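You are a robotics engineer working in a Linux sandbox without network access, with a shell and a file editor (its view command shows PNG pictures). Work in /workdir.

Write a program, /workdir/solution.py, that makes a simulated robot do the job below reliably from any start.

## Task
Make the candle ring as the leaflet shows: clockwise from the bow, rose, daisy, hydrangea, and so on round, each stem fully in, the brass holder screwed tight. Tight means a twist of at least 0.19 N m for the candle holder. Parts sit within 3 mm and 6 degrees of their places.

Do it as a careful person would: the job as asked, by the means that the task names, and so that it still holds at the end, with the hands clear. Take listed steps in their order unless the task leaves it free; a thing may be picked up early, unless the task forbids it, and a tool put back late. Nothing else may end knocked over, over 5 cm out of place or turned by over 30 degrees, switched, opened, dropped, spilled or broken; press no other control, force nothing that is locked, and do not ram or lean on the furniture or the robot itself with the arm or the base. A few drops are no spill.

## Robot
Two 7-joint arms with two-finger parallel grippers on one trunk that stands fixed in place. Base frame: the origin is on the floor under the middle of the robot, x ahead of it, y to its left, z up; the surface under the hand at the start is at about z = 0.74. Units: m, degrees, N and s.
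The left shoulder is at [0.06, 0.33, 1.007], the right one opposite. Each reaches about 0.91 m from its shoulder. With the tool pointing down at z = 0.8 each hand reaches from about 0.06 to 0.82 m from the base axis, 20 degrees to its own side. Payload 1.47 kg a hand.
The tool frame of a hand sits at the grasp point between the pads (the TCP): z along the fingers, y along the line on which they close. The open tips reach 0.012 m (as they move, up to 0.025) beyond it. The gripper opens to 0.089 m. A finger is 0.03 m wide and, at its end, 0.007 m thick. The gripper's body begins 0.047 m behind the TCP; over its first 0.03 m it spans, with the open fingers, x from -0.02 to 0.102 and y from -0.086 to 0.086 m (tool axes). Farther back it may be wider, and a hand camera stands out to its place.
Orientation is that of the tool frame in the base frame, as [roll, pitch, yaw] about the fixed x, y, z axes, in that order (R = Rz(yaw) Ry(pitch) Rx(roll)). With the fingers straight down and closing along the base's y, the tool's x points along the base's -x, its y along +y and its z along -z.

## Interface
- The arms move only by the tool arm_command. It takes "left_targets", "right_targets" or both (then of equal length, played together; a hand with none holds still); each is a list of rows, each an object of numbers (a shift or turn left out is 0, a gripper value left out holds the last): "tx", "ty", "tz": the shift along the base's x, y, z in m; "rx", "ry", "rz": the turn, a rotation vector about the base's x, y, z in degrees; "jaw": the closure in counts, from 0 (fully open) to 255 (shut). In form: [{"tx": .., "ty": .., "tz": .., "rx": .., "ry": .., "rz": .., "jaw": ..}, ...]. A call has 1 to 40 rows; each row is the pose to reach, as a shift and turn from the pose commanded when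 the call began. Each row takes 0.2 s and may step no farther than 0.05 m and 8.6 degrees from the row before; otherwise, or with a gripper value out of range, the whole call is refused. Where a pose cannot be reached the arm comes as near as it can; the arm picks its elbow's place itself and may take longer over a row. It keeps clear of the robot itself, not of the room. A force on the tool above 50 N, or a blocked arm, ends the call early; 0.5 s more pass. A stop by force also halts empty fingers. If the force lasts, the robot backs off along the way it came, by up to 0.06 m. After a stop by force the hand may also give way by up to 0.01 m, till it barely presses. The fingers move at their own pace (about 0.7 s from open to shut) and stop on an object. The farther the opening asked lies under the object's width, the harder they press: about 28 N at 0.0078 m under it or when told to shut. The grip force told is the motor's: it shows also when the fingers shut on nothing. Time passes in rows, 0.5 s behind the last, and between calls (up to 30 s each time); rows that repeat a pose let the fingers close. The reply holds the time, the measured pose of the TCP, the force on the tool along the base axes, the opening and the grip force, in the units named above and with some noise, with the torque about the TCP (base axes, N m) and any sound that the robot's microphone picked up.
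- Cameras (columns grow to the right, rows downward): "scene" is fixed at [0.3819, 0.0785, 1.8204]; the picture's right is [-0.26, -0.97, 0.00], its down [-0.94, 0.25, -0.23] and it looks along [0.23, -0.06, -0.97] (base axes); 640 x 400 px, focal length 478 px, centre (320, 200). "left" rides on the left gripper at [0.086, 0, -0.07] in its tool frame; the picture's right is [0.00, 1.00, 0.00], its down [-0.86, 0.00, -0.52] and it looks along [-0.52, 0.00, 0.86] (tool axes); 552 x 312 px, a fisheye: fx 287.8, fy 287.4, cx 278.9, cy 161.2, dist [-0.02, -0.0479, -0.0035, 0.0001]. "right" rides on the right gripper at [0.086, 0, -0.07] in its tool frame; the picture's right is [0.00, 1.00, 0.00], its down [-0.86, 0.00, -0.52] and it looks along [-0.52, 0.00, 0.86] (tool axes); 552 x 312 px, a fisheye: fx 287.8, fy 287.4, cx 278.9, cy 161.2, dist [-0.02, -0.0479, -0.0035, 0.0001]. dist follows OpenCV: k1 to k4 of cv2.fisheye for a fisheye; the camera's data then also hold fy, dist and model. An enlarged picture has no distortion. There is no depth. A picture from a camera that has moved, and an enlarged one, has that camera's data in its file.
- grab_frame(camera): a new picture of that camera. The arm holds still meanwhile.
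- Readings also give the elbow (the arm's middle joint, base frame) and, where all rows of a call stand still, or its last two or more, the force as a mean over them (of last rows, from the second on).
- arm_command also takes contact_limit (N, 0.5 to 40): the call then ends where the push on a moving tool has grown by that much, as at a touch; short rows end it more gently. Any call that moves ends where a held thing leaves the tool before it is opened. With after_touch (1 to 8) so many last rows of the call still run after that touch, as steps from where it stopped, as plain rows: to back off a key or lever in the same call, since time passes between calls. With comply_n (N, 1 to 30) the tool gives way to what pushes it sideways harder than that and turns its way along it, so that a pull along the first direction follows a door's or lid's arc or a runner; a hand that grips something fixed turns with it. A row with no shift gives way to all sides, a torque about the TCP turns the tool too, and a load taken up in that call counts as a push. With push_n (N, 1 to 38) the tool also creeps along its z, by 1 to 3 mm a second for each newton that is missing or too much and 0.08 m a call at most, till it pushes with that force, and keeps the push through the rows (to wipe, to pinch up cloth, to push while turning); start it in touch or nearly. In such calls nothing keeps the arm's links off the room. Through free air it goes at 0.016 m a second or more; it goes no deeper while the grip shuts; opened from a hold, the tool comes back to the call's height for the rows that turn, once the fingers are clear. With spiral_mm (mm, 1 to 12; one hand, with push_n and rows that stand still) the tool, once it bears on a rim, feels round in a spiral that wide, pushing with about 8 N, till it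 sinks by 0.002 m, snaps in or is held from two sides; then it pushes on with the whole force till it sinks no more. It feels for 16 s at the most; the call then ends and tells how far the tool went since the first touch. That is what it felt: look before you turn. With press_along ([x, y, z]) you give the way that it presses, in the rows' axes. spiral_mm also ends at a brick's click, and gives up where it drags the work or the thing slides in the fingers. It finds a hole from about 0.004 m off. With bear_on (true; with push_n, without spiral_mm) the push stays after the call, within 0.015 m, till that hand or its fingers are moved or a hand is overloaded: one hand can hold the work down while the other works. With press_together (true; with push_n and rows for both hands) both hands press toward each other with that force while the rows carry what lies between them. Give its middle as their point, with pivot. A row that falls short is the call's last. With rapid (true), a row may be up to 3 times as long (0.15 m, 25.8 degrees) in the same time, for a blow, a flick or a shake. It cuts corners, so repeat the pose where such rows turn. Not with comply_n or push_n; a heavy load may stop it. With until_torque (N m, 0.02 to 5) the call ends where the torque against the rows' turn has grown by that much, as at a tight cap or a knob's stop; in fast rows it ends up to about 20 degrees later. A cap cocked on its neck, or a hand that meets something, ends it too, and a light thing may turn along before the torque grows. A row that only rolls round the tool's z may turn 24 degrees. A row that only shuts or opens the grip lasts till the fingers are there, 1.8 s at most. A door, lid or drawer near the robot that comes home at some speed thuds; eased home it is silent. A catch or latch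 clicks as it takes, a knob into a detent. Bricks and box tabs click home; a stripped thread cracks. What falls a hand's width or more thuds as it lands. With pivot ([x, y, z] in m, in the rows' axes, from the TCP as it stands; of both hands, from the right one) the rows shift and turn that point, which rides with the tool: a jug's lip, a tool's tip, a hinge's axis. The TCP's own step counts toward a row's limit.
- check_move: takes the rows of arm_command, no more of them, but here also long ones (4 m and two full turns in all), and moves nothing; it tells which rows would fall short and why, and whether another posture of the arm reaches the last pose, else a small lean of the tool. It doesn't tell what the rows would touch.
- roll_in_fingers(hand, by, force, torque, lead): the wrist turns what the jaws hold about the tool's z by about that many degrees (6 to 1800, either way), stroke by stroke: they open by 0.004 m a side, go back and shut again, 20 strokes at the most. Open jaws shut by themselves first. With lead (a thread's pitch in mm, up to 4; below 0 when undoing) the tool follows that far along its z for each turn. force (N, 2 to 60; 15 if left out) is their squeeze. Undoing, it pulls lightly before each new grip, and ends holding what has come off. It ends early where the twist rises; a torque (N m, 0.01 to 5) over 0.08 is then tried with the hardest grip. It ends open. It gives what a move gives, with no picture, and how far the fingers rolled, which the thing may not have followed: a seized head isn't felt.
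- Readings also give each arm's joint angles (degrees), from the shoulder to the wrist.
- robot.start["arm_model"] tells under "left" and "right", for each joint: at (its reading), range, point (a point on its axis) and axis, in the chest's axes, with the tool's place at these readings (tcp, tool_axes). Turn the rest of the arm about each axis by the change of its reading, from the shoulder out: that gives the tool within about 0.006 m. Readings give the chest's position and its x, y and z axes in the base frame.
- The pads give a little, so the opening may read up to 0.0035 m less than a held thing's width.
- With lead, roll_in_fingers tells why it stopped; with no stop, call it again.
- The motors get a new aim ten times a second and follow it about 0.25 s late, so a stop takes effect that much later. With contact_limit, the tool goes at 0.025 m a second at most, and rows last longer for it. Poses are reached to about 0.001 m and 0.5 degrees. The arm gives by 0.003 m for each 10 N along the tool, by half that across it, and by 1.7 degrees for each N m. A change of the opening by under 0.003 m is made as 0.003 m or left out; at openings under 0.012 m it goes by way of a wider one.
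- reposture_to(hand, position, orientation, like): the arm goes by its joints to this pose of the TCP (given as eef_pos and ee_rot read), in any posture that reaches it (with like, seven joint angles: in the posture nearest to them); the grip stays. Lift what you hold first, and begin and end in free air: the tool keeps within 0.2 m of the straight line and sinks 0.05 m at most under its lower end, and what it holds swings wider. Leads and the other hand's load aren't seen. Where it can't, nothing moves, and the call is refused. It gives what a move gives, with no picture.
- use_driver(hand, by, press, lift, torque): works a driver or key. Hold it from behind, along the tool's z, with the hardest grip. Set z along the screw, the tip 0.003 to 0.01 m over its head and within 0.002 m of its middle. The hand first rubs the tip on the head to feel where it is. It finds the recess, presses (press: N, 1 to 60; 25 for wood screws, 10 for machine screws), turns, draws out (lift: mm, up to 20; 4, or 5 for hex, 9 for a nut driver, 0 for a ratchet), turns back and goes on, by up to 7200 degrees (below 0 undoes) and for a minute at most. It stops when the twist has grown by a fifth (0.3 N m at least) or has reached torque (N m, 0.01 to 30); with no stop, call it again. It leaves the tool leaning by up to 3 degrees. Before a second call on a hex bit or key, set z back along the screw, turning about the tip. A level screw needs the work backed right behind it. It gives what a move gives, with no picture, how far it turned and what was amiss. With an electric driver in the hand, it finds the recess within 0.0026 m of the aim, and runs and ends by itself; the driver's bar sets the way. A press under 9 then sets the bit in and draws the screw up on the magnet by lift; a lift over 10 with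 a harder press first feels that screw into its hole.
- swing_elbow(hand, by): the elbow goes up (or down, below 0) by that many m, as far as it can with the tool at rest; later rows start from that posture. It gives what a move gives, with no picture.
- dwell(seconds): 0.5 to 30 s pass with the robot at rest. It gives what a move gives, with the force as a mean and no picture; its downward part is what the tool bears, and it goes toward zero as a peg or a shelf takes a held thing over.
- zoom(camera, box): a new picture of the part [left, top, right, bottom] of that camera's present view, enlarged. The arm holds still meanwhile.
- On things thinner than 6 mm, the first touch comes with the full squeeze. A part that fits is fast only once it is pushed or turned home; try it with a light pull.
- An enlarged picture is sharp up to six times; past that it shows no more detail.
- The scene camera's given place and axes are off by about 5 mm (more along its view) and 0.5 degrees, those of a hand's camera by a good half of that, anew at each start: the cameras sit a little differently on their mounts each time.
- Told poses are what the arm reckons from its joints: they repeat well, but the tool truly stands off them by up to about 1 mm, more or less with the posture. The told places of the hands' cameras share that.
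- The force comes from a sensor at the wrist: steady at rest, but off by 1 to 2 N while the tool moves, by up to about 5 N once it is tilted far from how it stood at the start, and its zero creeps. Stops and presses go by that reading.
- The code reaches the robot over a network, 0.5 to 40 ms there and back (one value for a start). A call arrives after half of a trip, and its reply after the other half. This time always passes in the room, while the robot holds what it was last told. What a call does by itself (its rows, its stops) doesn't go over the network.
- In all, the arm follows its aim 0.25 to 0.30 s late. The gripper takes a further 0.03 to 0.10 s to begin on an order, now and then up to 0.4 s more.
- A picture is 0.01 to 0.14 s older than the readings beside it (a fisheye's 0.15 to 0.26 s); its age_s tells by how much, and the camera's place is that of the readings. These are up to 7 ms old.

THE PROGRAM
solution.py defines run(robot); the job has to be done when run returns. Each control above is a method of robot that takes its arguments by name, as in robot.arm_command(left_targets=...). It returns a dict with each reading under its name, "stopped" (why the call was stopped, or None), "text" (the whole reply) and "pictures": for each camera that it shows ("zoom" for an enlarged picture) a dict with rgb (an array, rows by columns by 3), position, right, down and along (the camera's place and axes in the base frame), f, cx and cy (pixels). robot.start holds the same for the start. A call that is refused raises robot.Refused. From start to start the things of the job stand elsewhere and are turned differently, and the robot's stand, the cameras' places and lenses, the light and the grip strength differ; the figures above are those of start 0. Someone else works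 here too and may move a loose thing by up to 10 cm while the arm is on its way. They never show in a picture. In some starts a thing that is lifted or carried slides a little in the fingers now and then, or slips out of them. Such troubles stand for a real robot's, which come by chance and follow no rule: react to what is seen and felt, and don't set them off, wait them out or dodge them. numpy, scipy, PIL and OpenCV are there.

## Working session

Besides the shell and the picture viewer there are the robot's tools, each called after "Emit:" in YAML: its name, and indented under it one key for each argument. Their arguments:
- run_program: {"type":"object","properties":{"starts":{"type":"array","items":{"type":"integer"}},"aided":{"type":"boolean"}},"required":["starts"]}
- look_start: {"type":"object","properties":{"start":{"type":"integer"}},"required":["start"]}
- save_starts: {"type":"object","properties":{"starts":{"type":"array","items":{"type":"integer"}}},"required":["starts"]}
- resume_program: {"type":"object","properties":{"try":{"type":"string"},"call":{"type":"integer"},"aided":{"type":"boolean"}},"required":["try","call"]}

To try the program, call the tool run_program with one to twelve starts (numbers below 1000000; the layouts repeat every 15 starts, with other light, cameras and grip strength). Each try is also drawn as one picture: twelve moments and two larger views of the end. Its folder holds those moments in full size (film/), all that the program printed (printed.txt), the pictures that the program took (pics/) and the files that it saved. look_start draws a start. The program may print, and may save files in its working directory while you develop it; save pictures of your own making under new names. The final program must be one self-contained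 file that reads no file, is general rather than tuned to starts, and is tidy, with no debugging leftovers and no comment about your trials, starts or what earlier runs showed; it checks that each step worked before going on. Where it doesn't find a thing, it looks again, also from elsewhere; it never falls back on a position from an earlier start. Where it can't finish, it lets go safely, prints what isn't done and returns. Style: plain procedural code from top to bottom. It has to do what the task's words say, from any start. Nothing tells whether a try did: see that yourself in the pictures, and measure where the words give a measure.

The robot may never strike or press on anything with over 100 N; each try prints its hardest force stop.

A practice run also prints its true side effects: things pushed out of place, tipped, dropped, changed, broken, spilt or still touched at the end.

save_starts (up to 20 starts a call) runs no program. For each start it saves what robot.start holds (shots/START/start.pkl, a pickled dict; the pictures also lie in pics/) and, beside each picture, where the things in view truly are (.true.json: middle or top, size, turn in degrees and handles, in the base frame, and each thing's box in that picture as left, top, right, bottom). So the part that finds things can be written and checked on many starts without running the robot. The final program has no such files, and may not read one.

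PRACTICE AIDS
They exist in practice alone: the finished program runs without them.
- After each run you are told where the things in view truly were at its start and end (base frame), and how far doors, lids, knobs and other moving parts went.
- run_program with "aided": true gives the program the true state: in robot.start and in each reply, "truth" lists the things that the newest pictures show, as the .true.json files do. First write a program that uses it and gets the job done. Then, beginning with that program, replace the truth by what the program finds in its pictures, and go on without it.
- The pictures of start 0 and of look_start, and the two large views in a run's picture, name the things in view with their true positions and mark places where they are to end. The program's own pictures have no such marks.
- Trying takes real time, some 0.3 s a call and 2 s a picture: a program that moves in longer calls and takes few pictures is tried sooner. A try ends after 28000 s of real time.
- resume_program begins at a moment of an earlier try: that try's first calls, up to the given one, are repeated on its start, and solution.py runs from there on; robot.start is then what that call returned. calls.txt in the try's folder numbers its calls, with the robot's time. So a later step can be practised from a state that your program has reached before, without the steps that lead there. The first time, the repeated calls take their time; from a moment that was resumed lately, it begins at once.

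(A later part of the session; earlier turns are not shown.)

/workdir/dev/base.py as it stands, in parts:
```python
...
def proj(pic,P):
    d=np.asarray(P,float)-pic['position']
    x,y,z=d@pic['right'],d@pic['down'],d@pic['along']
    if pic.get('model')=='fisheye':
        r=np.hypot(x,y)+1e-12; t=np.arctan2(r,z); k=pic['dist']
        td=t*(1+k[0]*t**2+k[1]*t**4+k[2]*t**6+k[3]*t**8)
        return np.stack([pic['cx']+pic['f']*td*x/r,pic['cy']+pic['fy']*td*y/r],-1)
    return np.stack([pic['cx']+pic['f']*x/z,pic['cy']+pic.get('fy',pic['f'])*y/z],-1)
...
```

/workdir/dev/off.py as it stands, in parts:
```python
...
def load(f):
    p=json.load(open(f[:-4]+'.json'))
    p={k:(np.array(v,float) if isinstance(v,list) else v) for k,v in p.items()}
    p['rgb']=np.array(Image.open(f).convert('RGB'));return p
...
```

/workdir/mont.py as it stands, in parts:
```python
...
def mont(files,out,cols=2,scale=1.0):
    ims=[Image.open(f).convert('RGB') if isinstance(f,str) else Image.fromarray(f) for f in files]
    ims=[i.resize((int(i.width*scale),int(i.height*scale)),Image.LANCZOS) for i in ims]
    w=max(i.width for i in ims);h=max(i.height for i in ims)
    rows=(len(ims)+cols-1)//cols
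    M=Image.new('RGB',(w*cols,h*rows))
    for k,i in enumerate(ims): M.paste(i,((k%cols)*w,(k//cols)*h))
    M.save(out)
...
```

```bash
cd /workdir && ls -la . dev pics runs | head -120 && cat dev/base.py
```

```text
.:
total 44
drwxr-xr-x  7 agent agent 4096 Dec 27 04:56 .
drwxr-xr-x 22 root  root  4096 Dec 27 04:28 ..
drwxr-xr-x  2 agent agent 4096 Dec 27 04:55 dev
-rw-r--r--  1 agent agent  570 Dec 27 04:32 mont.py
drwxr-xr-x  2 agent agent 4096 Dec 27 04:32 pics
drwxr-xr-x 26 agent agent 4096 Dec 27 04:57 runs
drwxr-xr-x 17 agent agent 4096 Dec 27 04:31 shots
-rw-r--r--  1 agent agent 4850 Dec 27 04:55 solution.py
drwxr-xr-x  3 agent agent 4096 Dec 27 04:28 start0

dev:
total 56
drwxr-xr-x 2 agent agent 4096 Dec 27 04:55 .
drwxr-xr-x 7 agent agent 4096 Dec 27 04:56 ..
-rw-r--r-- 1 agent agent 4429 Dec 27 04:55 base.py
-rw-r--r-- 1 agent agent 1419 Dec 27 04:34 e1.py
-rw-r--r-- 1 agent agent 1115 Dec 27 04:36 e2.py
-rw-r--r-- 1 agent agent 1325 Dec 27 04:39 e3.py
-rw-r--r-- 1 agent agent 1800 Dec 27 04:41 e4.py
-rw-r--r-- 1 agent agent 1452 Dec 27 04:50 e5.py
-rw-r--r-- 1 agent agent  421 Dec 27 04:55 e6.py
-rw-r--r-- 1 agent agent  754 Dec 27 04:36 kin.py
-rw-r--r-- 1 agent agent 1002 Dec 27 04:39 off.py
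-rw-r--r-- 1 agent agent 2653 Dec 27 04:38 t1.py
-rw-r--r-- 1 agent agent 1671 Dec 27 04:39 t2.py

pics:
total 8376
drwxr-xr-x 2 agent agent    4096 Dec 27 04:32 .
drwxr-xr-x 7 agent agent    4096 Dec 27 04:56 ..
-rw-r--r-- 1 agent agent 6305914 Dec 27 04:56 a.png
-rw-r--r-- 1 agent agent 2257770 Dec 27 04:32 b.png

runs:
total 104
drwxr-xr-x 26 agent agent 4096 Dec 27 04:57 .
drwxr-xr-x  7 agent agent 4096 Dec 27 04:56 ..
drwxr-xr-x  3 agent agent 4096 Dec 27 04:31 002_start1
drwxr-xr-x  4 agent agent 4096 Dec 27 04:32 003_start1
drwxr-xr-x  4 agent agent 4096 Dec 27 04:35 004_start1
drwxr-xr-x  4 agent agent 4096 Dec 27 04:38 005_start1
drwxr-xr-x  4 agent agent 4096 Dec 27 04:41 006_start1
drwxr-xr-x  4 agent agent 4096 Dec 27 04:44 007_start1
drwxr-xr-x  4 agent agent 4096 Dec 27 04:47 008_start1
drwxr-xr-x  4 agent agent 4096 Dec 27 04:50 009_start1
drwxr-xr-x  4 agent agent 4096 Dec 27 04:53 010_start1
drwxr-xr-x  4 agent agent 4096 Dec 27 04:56 011_start15
drwxr-xr-x  4 agent agent 4096 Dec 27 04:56 011_start17
drwxr-xr-x  4 agent agent 4096 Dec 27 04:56 011_start18
drwxr-xr-x  4 agent agent 4096 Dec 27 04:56 011_start19
drwxr-xr-x  4 agent agent 4096 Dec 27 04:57 012_start16
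drwxr-xr-x  4 agent agent 4096 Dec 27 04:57 012_start20
drwxr-xr-x  4 agent agent 4096 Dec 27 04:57 012_start21
drwxr-xr-x  4 agent agent 4096 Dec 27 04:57 012_start22
drwxr-xr-x  4 agent agent 4096 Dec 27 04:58 012_start23
drwxr-xr-x  4 agent agent 4096 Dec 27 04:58 012_start24
drwxr-xr-x  4 agent agent 4096 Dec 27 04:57 012_start25
drwxr-xr-x  4 agent agent 4096 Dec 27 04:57 012_start26
drwxr-xr-x  4 agent agent 4096 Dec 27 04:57 012_start27
drwxr-xr-x  4 agent agent 4096 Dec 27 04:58 012_start28
drwxr-xr-x  4 agent agent 4096 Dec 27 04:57 012_start29
import time, pickle
import numpy as np, cv2
from scipy.spatial.transform import Rotation as Rot
from PIL import Image
S={}
def setup(robot):
    S['robot']=robot; S['last']=robot.start
    for h in ('left','right'):
        S[h]=pose(h)
def pose(h,r=None):
    r=r or S['last']
    return np.array(r[h+'_eef_pos'],float),Rot.from_euler('xyz',r[h+'_ee_rot'],degrees=True).as_matrix()
def toolR(yaw,tilt=0):
    # yaw: direction of tool x (camera side); tilt>0 fingers lean towards the camera side (camera goes up)
    return Rot.from_euler('z',yaw,degrees=True).as_matrix()@Rot.from_euler('y',-tilt,degrees=True).as_matrix()@np.diag([1.,-1,-1])
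def rows_to(h,p,R,jaw=None,step=0.04,dstep=8):
    p0,R0=S[h]
    d=np.array(p)-p0; rv=Rot.from_matrix(R@R0.T).as_rotvec(degrees=True)
    n=int(max(1,np.ceil(np.linalg.norm(d)/step),np.ceil(np.linalg.norm(rv)/dstep)))
    rows=[]
    for i in range(1,n+1):
        r=dict(zip(('tx','ty','tz','rx','ry','rz'),map(float,np.r_[d,rv]*i/n)))
        if jaw is not None: r['jaw']=jaw
        rows.append(r)
    return rows
def go(h,p=None,R=None,jaw=None,step=0.04,dstep=8,quiet=False,**kw):
    p=S[h][0] if p is None else np.array(p,float); R=S[h][1] if R is None else R
    t=time.time()
    r=S['robot'].arm_command(**{h+'_targets':rows_to(h,p,R,jaw,step,dstep)},**kw)
    S['last']=r; S[h]=(p,R)
    pm,Rm=pose(h)
    e=pm-p; er=Rot.from_matrix(Rm@R.T).as_rotvec(degrees=True)
    if not quiet: print(h,'go',np.round(p,4),'err',np.round(e*1000,1),np.round(er,2),'F',r[h+'_force'],'gap',r[h+'_finger_gap'],'q',r[h+'_joint angles'],'stop',r['stopped'],'t',r['time_s'],'real %.1f'%(time.time()-t))
    if r['stopped'] or np.linalg.norm(e)>0.004: S[h]=(pm,Rm)
    return r
def proj(pic,P):
    d=np.asarray(P,float)-pic['position']
    x,y,z=d@pic['right'],d@pic['down'],d@pic['along']
    if pic.get('model')=='fisheye':
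        r=np.hypot(x,y)+1e-12; t=np.arctan2(r,z); k=pic['dist']
        td=t*(1+k[0]*t**2+k[1]*t**4+k[2]*t**6+k[3]*t**8)
        return np.stack([pic['cx']+pic['f']*td*x/r,pic['cy']+pic['fy']*td*y/r],-1)
    return np.stack([pic['cx']+pic['f']*x/z,pic['cy']+pic.get('fy',pic['f'])*y/z],-1)
def grab(c):
    r=S['robot'].grab_frame(camera=c); S['truth']=r.get('truth',[])
    return r['pictures'][c]
def zoomat(c,pic,P,w):
    u,v=proj(pic,P); H,W=pic['rgb'].shape[:2]; hh=w*H/W
    l=float(np.clip(u-w/2,0,W-w)); t=float(np.clip(v-hh/2,0,H-hh))
    r=S['robot'].zoom(camera=c,box=[l,t,l+w,t+hh]); S['truth']=r.get('truth',[])
    return r['pictures']['zoom']
def home(h):
    sg=1 if h=='left' else -1
    t=time.time()
    r=S['robot'].reposture_to(hand=h,position=[0.42,0.36*sg,1.0],orientation=[180,0,0],like=[0,-16,0,128,0,68,0])
    S['last']=r; S[h]=pose(h); print('home',h,r[h+'_eef_pos'],r[h+'_ee_rot'],r[h+'_joint angles'],r['time_s'],'real %.1f'%(time.time()-t))
def rep(r):
    print('   >>',' | '.join(l for l in r['text'].split('\n') if not l.startswith(('chest','left_elbow','right_elbow','left_joint','right_joint','left joints','right joints',S.get('mute','zzz')))))
def look_from(h,P,yaw,tilt,dist):
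    R=toolR(yaw,tilt)
    cam=np.array(P)-dist*(R@np.array([-0.518,0,0.855]))
    return cam-R@np.array([0.086,0,-0.07]),R
def jaw_for(gap): return int(round(np.clip(255*(1-gap/0.089),0,255)))
def fine(h,p,R=None,**kw):
    R=S[h][1] if R is None else R
    go(h,p,R,quiet=True,**kw)
    pm,Rm=pose(h)
    pc,Rc=S[h]
    go(h,pc+(np.array(p)-pm),R@Rm.T@Rc,quiet=True)
    print('fine',np.round((pose(h)[0]-p)*1000,2),np.round(Rot.from_matrix(pose(h)[1]@R.T).as_rotvec(degrees=True),2))
def st(h,tag=''):
    r=S['last']; print(tag,h,r[h+'_eef_pos'],r[h+'_ee_rot'],'F',r[h+'_force'],'T',r[h+'_torque'],'gap',r[h+'_finger_gap'],r[h+'_grip_force'],r['stopped'],r['time_s'],[ (k,v) for k,v in r.items() if not k.startswith(('left_','right_','left j','right j','chest','text','time','pict','stopped','truth'))])
def tr(name,P):
    T=[t for t in S.get('truth',[]) if name in t['name']]
    if T: t=min(T,key=lambda t:np.linalg.norm(np.array(t['centre'][:2])-P[:2])); print('   truth',t)
def both(pl,pr,jaw=None):
    a=rows_to('left',*pl,jaw);b=rows_to('right',*pr,jaw);n=max(len(a),len(b))
    a+=[a[-1]]*(n-len(a));b+=[b[-1]]*(n-len(b))
    S['last']=S['robot'].arm_command(left_targets=a,right_targets=b);S['left']=pl;S['right']=pr
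    for h in ('left','right'):
        if np.linalg.norm(pose(h)[0]-S[h][0])>0.004: print('short',h,pose(h)[0],S[h][0])
```

```bash
cd /workdir && cat dev/off.py dev/kin.py dev/t1.py dev/e6.py mont.py
```

```text
import json,glob,os,pickle,sys
import numpy as np,cv2
from PIL import Image
np.set_printoptions(precision=4,suppress=True,linewidth=170)
def load(f):
    p=json.load(open(f[:-4]+'.json'))
    p={k:(np.array(v,float) if isinstance(v,list) else v) for k,v in p.items()}
    p['rgb']=np.array(Image.open(f).convert('RGB'));return p
def ray(pic,u,v):
    d=pic['along']+(u-pic['cx'])/pic['f']*pic['right']+(v-pic['cy'])/pic['f']*pic['down'];return d/np.linalg.norm(d)
def hit(pic,u,v,z):
    d=ray(pic,u,v);return pic['position']+d*(z-pic['position'][2])/d[2]
def draw(pic,circles,sc=3,crop=None):
    from base import proj
    im=cv2.resize(pic['rgb'],None,fx=sc,fy=sc,interpolation=cv2.INTER_CUBIC)
    a=np.linspace(0,2*np.pi,40)
    for x,y,z,r in circles:
        uv=(proj(pic,np.stack([x+r*np.cos(a),y+r*np.sin(a),z+0*a],1))+0.5)*sc-0.5
        for p in uv: cv2.circle(im,tuple(int(round(c)) for c in p),1,(255,0,255),-1)
    if crop: im=im[crop[1]*sc:crop[3]*sc,crop[0]*sc:crop[2]*sc]
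    return im
import numpy as np, pickle
from scipy.spatial.transform import Rotation as Rot
from scipy.optimize import least_squares
def fk(m,q):
    R=np.eye(3);t=np.zeros(3);pts=[]
    for a,p,ax,qq in zip(m['at'],m['point'],m['axis'],q):
        p=np.array(p);ax=np.array(ax)/np.linalg.norm(ax)
        pts.append(R@p+t+[0,0,1.007])
        Rj=Rot.from_rotvec(ax*(qq-a),degrees=True).as_matrix()
        t=R@(p-Rj@p)+t;R=R@Rj
    return R@np.array(m['tcp'])+t+[0,0,1.007],R@np.array(m['tool_axes']).T,np.array(pts)
def ik(m,p,R,q0,w=1e-4):
    def f(q):
        a,B,_=fk(m,q)
        return np.r_[(a-p)*10,Rot.from_matrix(B@R.T).as_rotvec(),w*(q-q0)]
    r=least_squares(f,np.array(q0,float),bounds=np.array(m['range']).T)
    return r.x,np.linalg.norm(r.fun[:6])
from off import *
from base import proj,Rot
from scipy.optimize import least_squares
def ortho(pic,c,half,res):
    g=np.arange(-half,half+1e-9,res)
    X,Y=np.meshgrid(g,g)
    P=np.stack([c[0]+X,c[1]+Y,np.full_like(X,c[2])],-1)
    uv=proj(pic,P).astype(np.float32)
    return cv2.remap(pic['rgb'],uv[...,0],uv[...,1],cv2.INTER_LINEAR).astype(np.float32),g
def eyelets(pic,c):
    res=0.0004
    im,g=ortho(pic,c,0.12,res)
    br=np.clip(im[...,0]-0.75*im[...,1]+0.5*(im[...,0]-im[...,2]),0,None)
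    k=np.arange(-20,21)*res; r=np.hypot(*np.meshgrid(k,k))
    T=np.clip((0.0014-np.abs(r-0.0057))/res+.5,0,1).astype(np.float32)
    sc=cv2.matchTemplate(cv2.copyMakeBorder(br,20,20,20,20,cv2.BORDER_REPLICATE),T,cv2.TM_CCOEFF_NORMED)
    mx=(sc==cv2.dilate(sc,np.ones((31,31))))&(sc>0.6)
    out=[]
    for i,j in zip(*np.nonzero(mx)):
        dx=(sc[i,j+1]-sc[i,j-1])/(2*(2*sc[i,j]-sc[i,j+1]-sc[i,j-1]));dy=(sc[i+1,j]-sc[i-1,j])/(2*(2*sc[i,j]-sc[i+1,j]-sc[i-1,j]))
        out.append([c[0]+g[j]+dx*res,c[1]+g[i]+dy*res,c[2],sc[i,j]])
    return np.array(out),im,br
F=sorted(glob.glob('runs/005_start1/pics/*zoom.png'))[:7]
obs=[]
for n,f in enumerate(F):
    pic=load(f); e,im,br=eyelets(pic,[0.704,0.057,0.766])
    ang=np.degrees(np.arctan2(e[:,1]-0.057,e[:,0]-0.704)); k=np.round((176-ang)/(360/13)).astype(int)%13
    print(len(e),e[:,3].min().round(2),e[:,:2].mean(0),np.hypot(*(e[:,:2]-e[:,:2].mean(0)).T).mean(),pic['f'],pic['cx'],pic['cy'])
    obs.append((0 if n<4 else 1,pic,k,proj(pic,e[:,:3])))
    if n==0:
        c=e[0,:3]; im,g=ortho(pic,c,0.01,0.0001); r=np.hypot(*np.meshgrid(g,g))
        for a in np.arange(0,0.009,0.0005): print(round(a*1000,1),im[(r>=a)&(r<a+0.0005)].mean(0).round())
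def corr(pic,d):
    B=np.stack([pic['right'],pic['down'],pic['along']],1); B=Rot.from_matrix(B).as_matrix(); q=dict(pic)
    q['position']=pic['position']+B@d[:3]; B=B@Rot.from_rotvec(d[3:]).as_matrix()
    q['right'],q['down'],q['along']=B.T; return q
def f(x,sel):
    out=[]
    for i,(h,pic,k,uv) in enumerate(obs):
        if i not in sel: continue
        a=x[3]-k*2*np.pi/13
        P=np.stack([x[0]+x[4]*np.cos(a),x[1]+x[4]*np.sin(a),np.full(len(k),x[2])],1)
        out.append((proj(corr(pic,x[5+6*h:11+6*h]),P)-uv).ravel())
    return np.concatenate(out+[x[5:]/np.tile([.003]*3+[.005]*3,2)*0.5])
for sel in ([0,1,2,3],[4,5,6],range(7)):
    r=least_squares(f,np.r_[0.704,0.057,0.766,np.radians(176),0.087,np.zeros(12)],args=(sel,),x_scale=0.001)
    print(r.x[:5],np.degrees(r.x[3]),r.x[5:]*1000,np.sqrt(np.mean(r.fun[:-12]**2)))
    for i in sel: print(i,f(r.x,[i])[:-12].reshape(-1,2).mean(0),f(r.x,[i])[:-12].reshape(-1,2).std(0))
def run(robot):
    setup(robot)
    for h,sg in (('left',1),('right',-1)):
        S['last']=robot.reposture_to(hand=h,position=[0.42,0.36*sg,1.0],orientation=[180,0,0],like=[0,-16,0,128,0,68,0]);S[h]=pose(h)
    for x,y in ((0.50,0.30),(0.76,0.30),(0.62,0.15)):
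        both(look_from('left',[x,y,0.76],0,31,0.42),look_from('right',[x,-y,0.76],0,31,0.42),jaw=255)
        for h in ('left','right'):
            grab(h)
import sys
from PIL import Image
def mont(files,out,cols=2,scale=1.0):
    ims=[Image.open(f).convert('RGB') if isinstance(f,str) else Image.fromarray(f) for f in files]
    ims=[i.resize((int(i.width*scale),int(i.height*scale)),Image.LANCZOS) for i in ims]
    w=max(i.width for i in ims);h=max(i.height for i in ims)
    rows=(len(ims)+cols-1)//cols
    M=Image.new('RGB',(w*cols,h*rows))
    for k,i in enumerate(ims): M.paste(i,((k%cols)*w,(k//cols)*h))
    M.save(out)
if __name__=="__main__":
    mont(sys.argv[4:],sys.argv[1],int(sys.argv[2]),float(sys.argv[3]))
```

```bash
cd /workdir && python3 mont.py pics/a.png 2 1.5 runs/012_start20/pics/*left.png runs/012_start20/pics/*right.png; ls runs/012_start20/pics runs/012_start20; cat runs/012_start20/pics/001_left.json; ls shots/5 shots/5/pics; python3 -c "
import json
for t in json.load(open('shots/5/pics/000_scene.true.json')): print(t)
" | head -40
```

```text
runs/012_start20:
calls.txt
film
film.png
pics
printed.txt
solution.py

runs/012_start20/pics:
000_left.json
000_left.png
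000_right.json
000_right.png
000_scene.json
000_scene.png
005_left.json
005_left.png
006_right.json
006_right.png
008_left.json
008_left.png
009_right.json
009_right.png
012_left.json
012_left.png
013_right.json
013_right.png
shots/5:
pics
start.pkl

shots/5/pics:
000_left.json
000_left.png
000_left.true.json
000_right.json
000_right.png
000_right.true.json
000_scene.json
000_scene.png
000_scene.true.json
time_s
thingscat: runs/012_start20/pics/001_left.json: No such file or directory
```

View /workdir/pics/a.png

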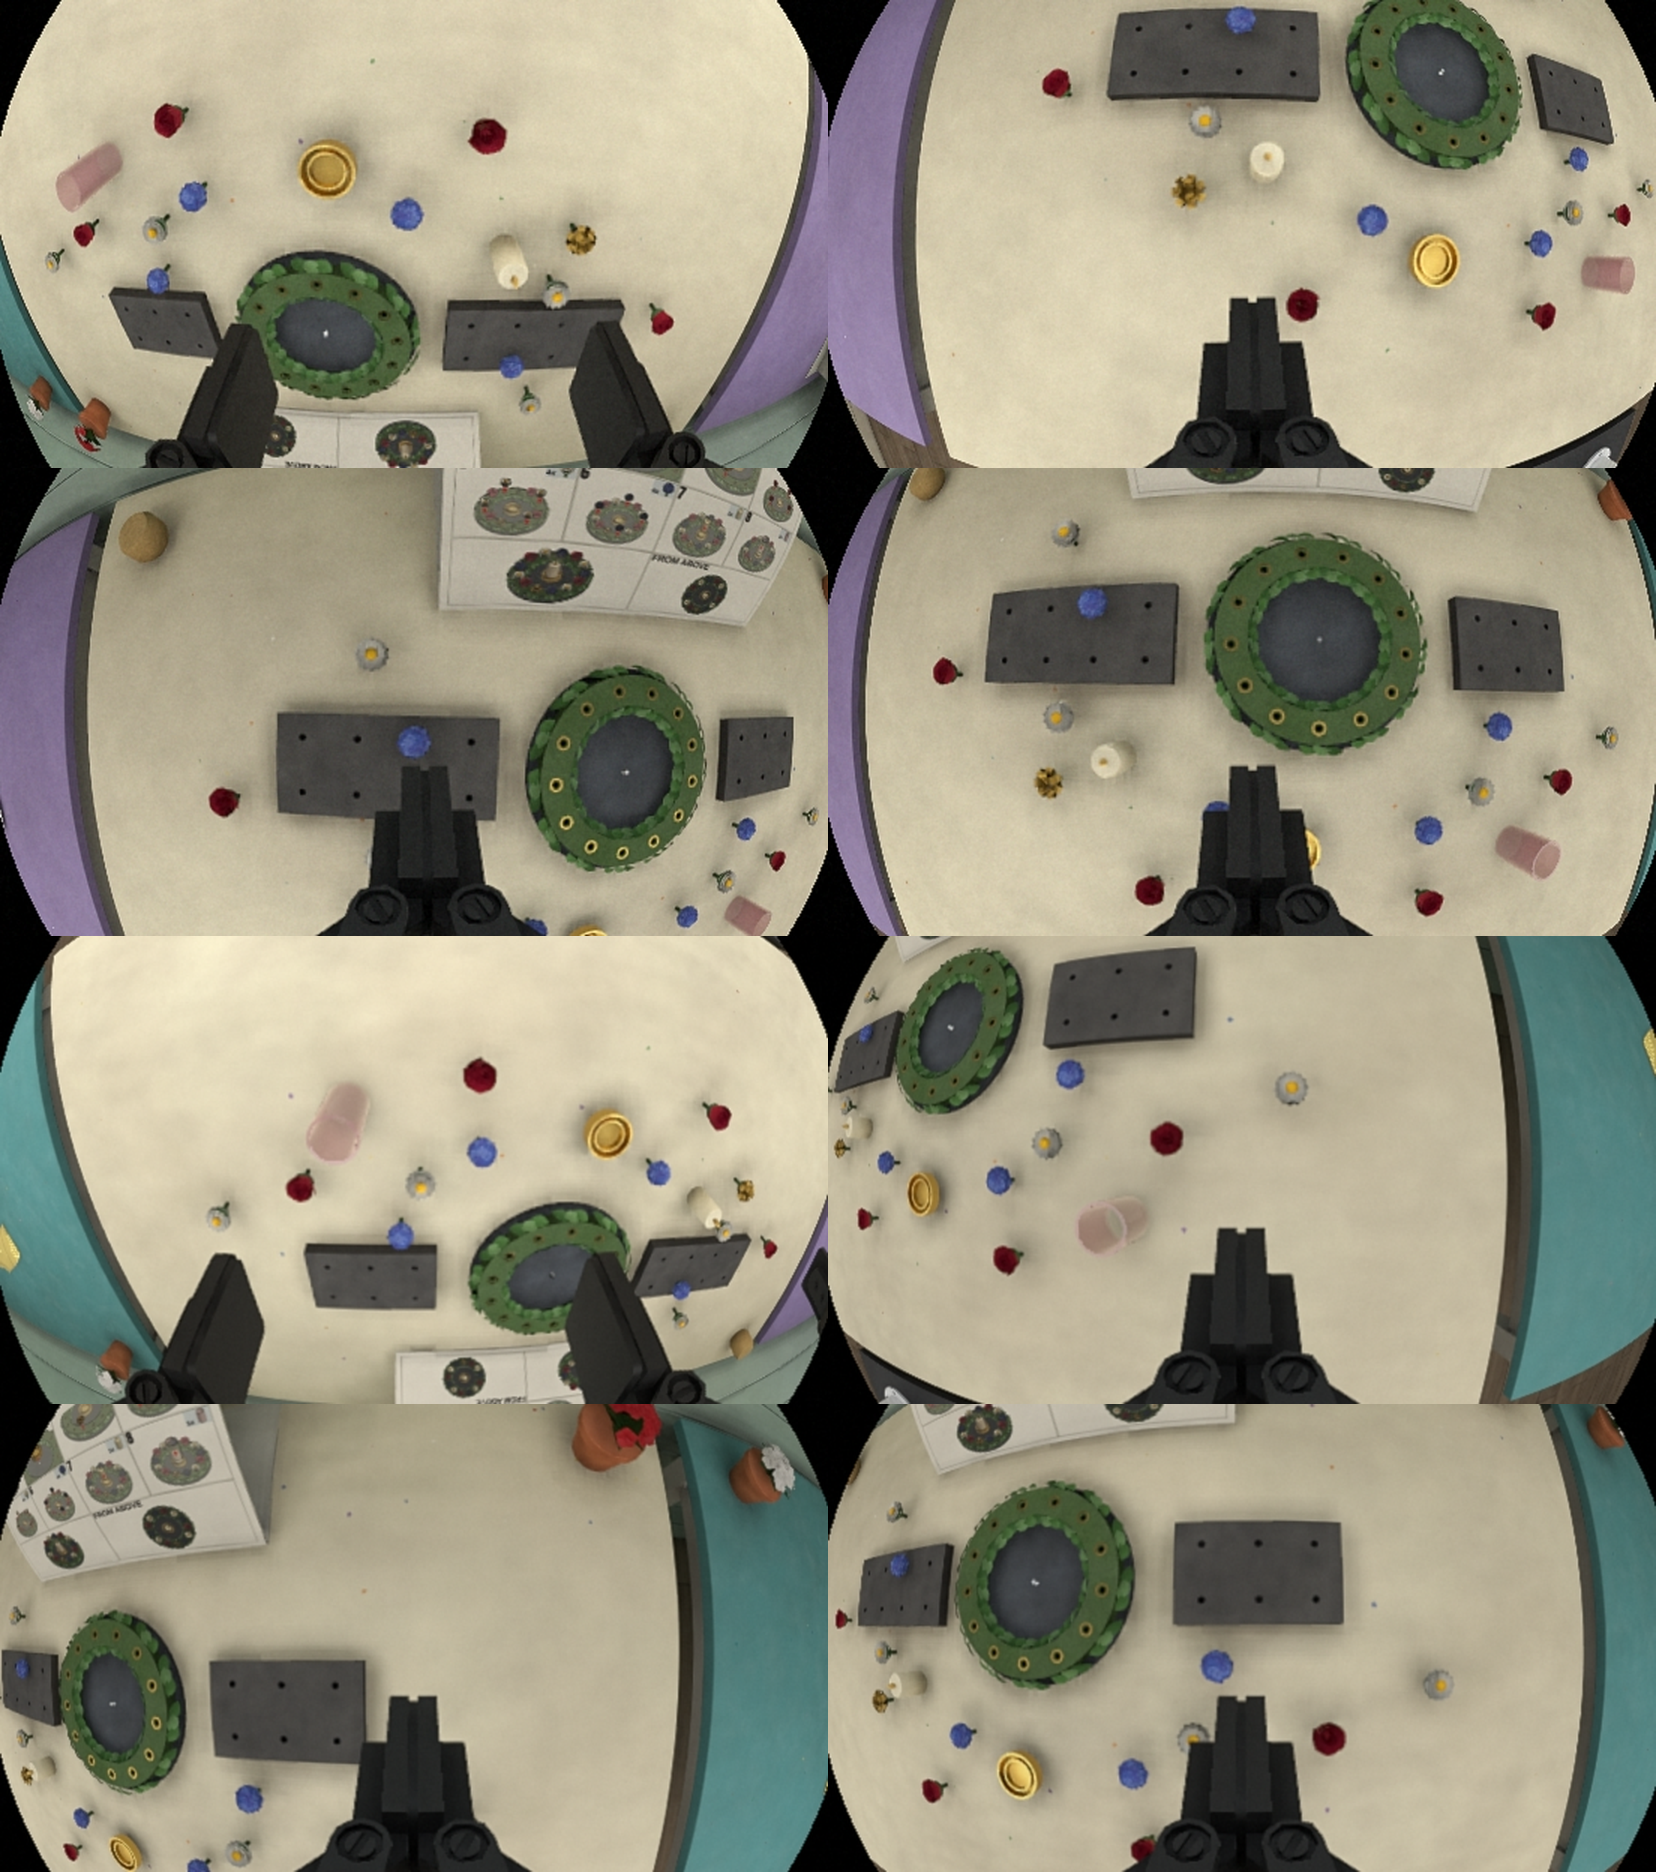

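View /workdir/start0/pics/000_scene.png

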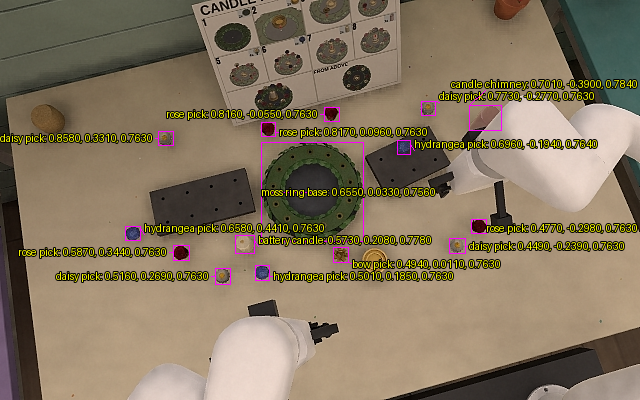

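```bash
cd /workdir && cat > dev/truth.py <<'E'
from off import *
def truth(layout):
    T={}
    for f in glob.glob(f'shots/{layout%15}/pics/*.true.json'):
        for t in json.load(open(f))['things']:
            T[(t['name'],tuple(np.round(t['centre'],3)))]=t
    return list(T.values())
def survey(start):
    d=glob.glob(f'runs/01[12]_start{start}')[0]
    return [load(f) for f in sorted(glob.glob(d+'/pics/*.png')) if not os.path.basename(f).startswith('000')]
if __name__=='__main__':
    for t in truth(5): print(t)
    for l in range(15):
        T=truth(l); print(l,len(T),[(t['name'][:3],t['centre'][:2]) for t in T if 'pick' not in t['name'] or 'bow' in t['name']])
    print(open('runs/012_start20/pics/005_left.json').read())
E
python3 dev/truth.py; cat runs/012_start20/printed.txt | head -40
```

```text
{'name': 'moss ring base', 'centre': [0.693, 0.077, 0.756], 'size': [0.226, 0.226, 0.032], 'yaw': -93.0, 'tilt': 0, 'foot_top_z': [0.74, 0.772], 'box': [150, 172, 276, 273]}
{'name': 'daisy pick', 'centre': [0.617, 0.34, 0.763], 'size': [0.032, 0.032, 0.047], 'yaw': 90.0, 'tilt': 0, 'foot_top_z': [0.74, 0.787], 'box': [356, 190, 377, 214]}
{'name': 'rose pick', 'centre': [0.44, 0.249, 0.763], 'size': [0.032, 0.032, 0.047], 'yaw': -22.0, 'tilt': 0, 'foot_top_z': [0.74, 0.787], 'box': [306, 84, 334, 110]}
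{'name': 'hydrangea pick', 'centre': [0.52, 0.179, 0.763], 'size': [0.032, 0.032, 0.047], 'yaw': -90.0, 'tilt': 0, 'foot_top_z': [0.74, 0.787], 'box': [253, 137, 277, 161]}
{'name': 'bow pick', 'centre': [0.549, 0.356, 0.763], 'size': [0.032, 0.032, 0.047], 'yaw': 91.0, 'tilt': 0, 'foot_top_z': [0.74, 0.787], 'box': [374, 156, 395, 177]}
{'name': 'rose pick', 'centre': [0.669, 0.5, 0.763], 'size': [0.032, 0.032, 0.047], 'yaw': -66.0, 'tilt': 0, 'foot_top_z': [0.74, 0.787], 'box': [430, 207, 448, 231]}
{'name': 'daisy pick', 'centre': [0.815, 0.345, 0.763], 'size': [0.032, 0.032, 0.047], 'yaw': 150.0, 'tilt': 0, 'foot_top_z': [0.74, 0.787], 'box': [341, 262, 359, 284]}
{'name': 'hydrangea pick', 'centre': [0.732, 0.305, 0.764], 'size': [0.032, 0.032, 0.047], 'yaw': -92.0, 'tilt': 0, 'foot_top_z': [0.741, 0.788], 'box': [328, 243, 346, 260]}
{'name': 'rose pick', 'centre': [0.411, -0.046, 0.763], 'size': [0.032, 0.032, 0.047], 'yaw': -135.0, 'tilt': 0, 'foot_top_z': [0.74, 0.787], 'box': [93, 71, 120, 99]}
{'name': 'hydrangea pick', 'centre': [0.496, -0.038, 0.763], 'size': [0.032, 0.032, 0.047], 'yaw': 6.0, 'tilt': 0, 'foot_top_z': [0.74, 0.787], 'box': [112, 126, 133, 148]}
{'name': 'daisy pick', 'centre': [0.581, -0.345, 0.763], 'size': [0.032, 0.032, 0.047], 'yaw': 37.0, 'tilt': 0, 'foot_top_z': [0.74, 0.787], 'box': [26, 168, 40, 186]}
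{'name': 'daisy pick', 'centre': [0.533, -0.101, 0.763], 'size': [0.032, 0.032, 0.047], 'yaw': -78.0, 'tilt': 0, 'foot_top_z': [0.74, 0.787], 'box': [89, 147, 108, 169]}
{'name': 'hydrangea pick', 'centre': [0.603, -0.124, 0.763], 'size': [0.032, 0.032, 0.047], 'yaw': 10.0, 'tilt': 0, 'foot_top_z': [0.74, 0.787], 'box': [92, 180, 110, 201]}
{'name': 'rose pick', 'centre': [0.535, -0.229, 0.763], 'size': [0.032, 0.032, 0.047], 'yaw': 107.0, 'tilt': 0, 'foot_top_z': [0.74, 0.787], 'box': [44, 149, 62, 169]}
{'name': 'battery candle', 'centre': [0.576, 0.282, 0.778], 'size': [0.032, 0.032, 0.076], 'yaw': 54.0, 'tilt': 0, 'foot_top_z': [0.74, 0.816], 'box': [322, 163, 348, 202]}
{'name': 'candle chimney', 'centre': [0.454, -0.177, 0.784], 'size': [0.048, 0.047, 0.088], 'yaw': 19.0, 'tilt': 0, 'foot_top_z': [0.74, 0.828], 'box': [31, 95, 78, 147]}
0 16 [('mos', [0.655, 0.033]), ('bow', [0.494, 0.011]), ('bat', [0.573, 0.208]), ('can', [0.701, -0.39])]
1 16 [('mos', [0.704, 0.057]), ('bow', [0.659, 0.394]), ('bat', [0.5, 0.172]), ('can', [0.639, -0.141])]
2 16 [('mos', [0.672, 0.107]), ('bow', [0.481, 0.194]), ('bat', [0.801, 0.48]), ('can', [0.603, -0.237])]
3 16 [('mos', [0.708, -0.021]), ('bow', [0.487, -0.025]), ('bat', [0.605, 0.207]), ('can', [0.47, -0.187])]
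4 16 [('mos', [0.667, 0.063]), ('bow', [0.481, 0.226]), ('bat', [0.481, 0.169]), ('can', [0.556, -0.197])]
5 16 [('mos', [0.693, 0.077]), ('bow', [0.549, 0.356]), ('bat', [0.576, 0.282]), ('can', [0.454, -0.177])]
6 16 [('mos', [0.666, 0.021]), ('bow', [0.842, 0.368]), ('bat', [0.604, 0.214]), ('can', [0.583, -0.311])]
7 16 [('mos', [0.682, -0.075]), ('bow', [0.693, 0.348]), ('bat', [0.577, 0.222]), ('can', [0.606, -0.347])]
8 16 [('mos', [0.66, -0.08]), ('bow', [0.65, 0.091]), ('bat', [0.449, -0.164]), ('can', [0.577, -0.245])]
9 16 [('mos', [0.685, -0.036]), ('bow', [0.419, 0.071]), ('bat', [0.461, 0.244]), ('can', [0.454, -0.351])]
10 16 [('mos', [0.66, 0.07]), ('bow', [0.561, 0.251]), ('bat', [0.463, 0.146]), ('can', [0.564, -0.161])]
11 16 [('mos', [0.663, 0.026]), ('bow', [0.904, 0.239]), ('bat', [0.547, 0.359]), ('can', [0.558, -0.346])]
12 16 [('mos', [0.683, 0.028]), ('bow', [0.568, 0.213]), ('bat', [0.78, 0.311]), ('can', [0.679, -0.396])]
13 16 [('mos', [0.67, 0.032]), ('bow', [0.802, 0.32]), ('bat', [0.479, 0.226]), ('can', [0.598, -0.155])]
14 16 [('mos', [0.674, 0.016]), ('bow', [0.577, -0.144]), ('bat', [0.456, 0.262]), ('can', [0.589, -0.232])]
{"position": [0.5015, 0.2996, 1.1806], "right": [-0.0047, -1.0, -0.0066], "down": [-1.0, 0.0045, 0.0062], "along": [-0.0062, 0.0067, -1.0], "f": 287.8, "cx": 278.9, "cy": 161.2, "fy": 287.4, "dist": [-0.02, -0.0479, -0.0035, 0.0001], "model": "fisheye", "age_s": 0.185}
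```

```bash
cd /workdir && cat > dev/t3.py <<'E'
from truth import *
from base import proj
sys.path.insert(0,'.')
from mont import mont
def ortho(pic,z,res=0.002):
    xs=np.arange(1.15,0.28,-res); ys=np.arange(0.66,-0.66,-res)
    Y,X=np.meshgrid(ys,xs)
    P=np.stack([X,Y,np.full_like(X,z)],-1)
    uv=proj(pic,P).astype(np.float32)
    im=cv2.remap(pic['rgb'],uv[...,0],uv[...,1],cv2.INTER_LINEAR)
    d=np.hypot(X-pic['position'][0],Y-pic['position'][1])
    bad=(im.max(-1)==0)|((uv[...,1]>190)&(np.abs(uv[...,0]-279)<45+(uv[...,1]-190)*0.25))
    return im,np.where(bad,9,d)
ims=[]
for s in range(15,30):
    o=[ortho(p,0.74) for p in survey(s)]
    k=np.argmin([d for _,d in o],0)
    im=np.take_along_axis(np.stack([i for i,_ in o]),k[None,...,None],0)[0].copy()
    for x in (0.4,0.6,0.8,0.9,1.0): cv2.line(im,(0,int((1.15-x)/0.002)),(15,int((1.15-x)/0.002)),(255,0,0),2)
    cv2.putText(im,str(s%15),(30,420),0,1,(0,0,0),2)
    ims.append(im)
mont(ims,'pics/a.png',3,0.95)
E
python3 dev/t3.py
```

```text
(no output)
```

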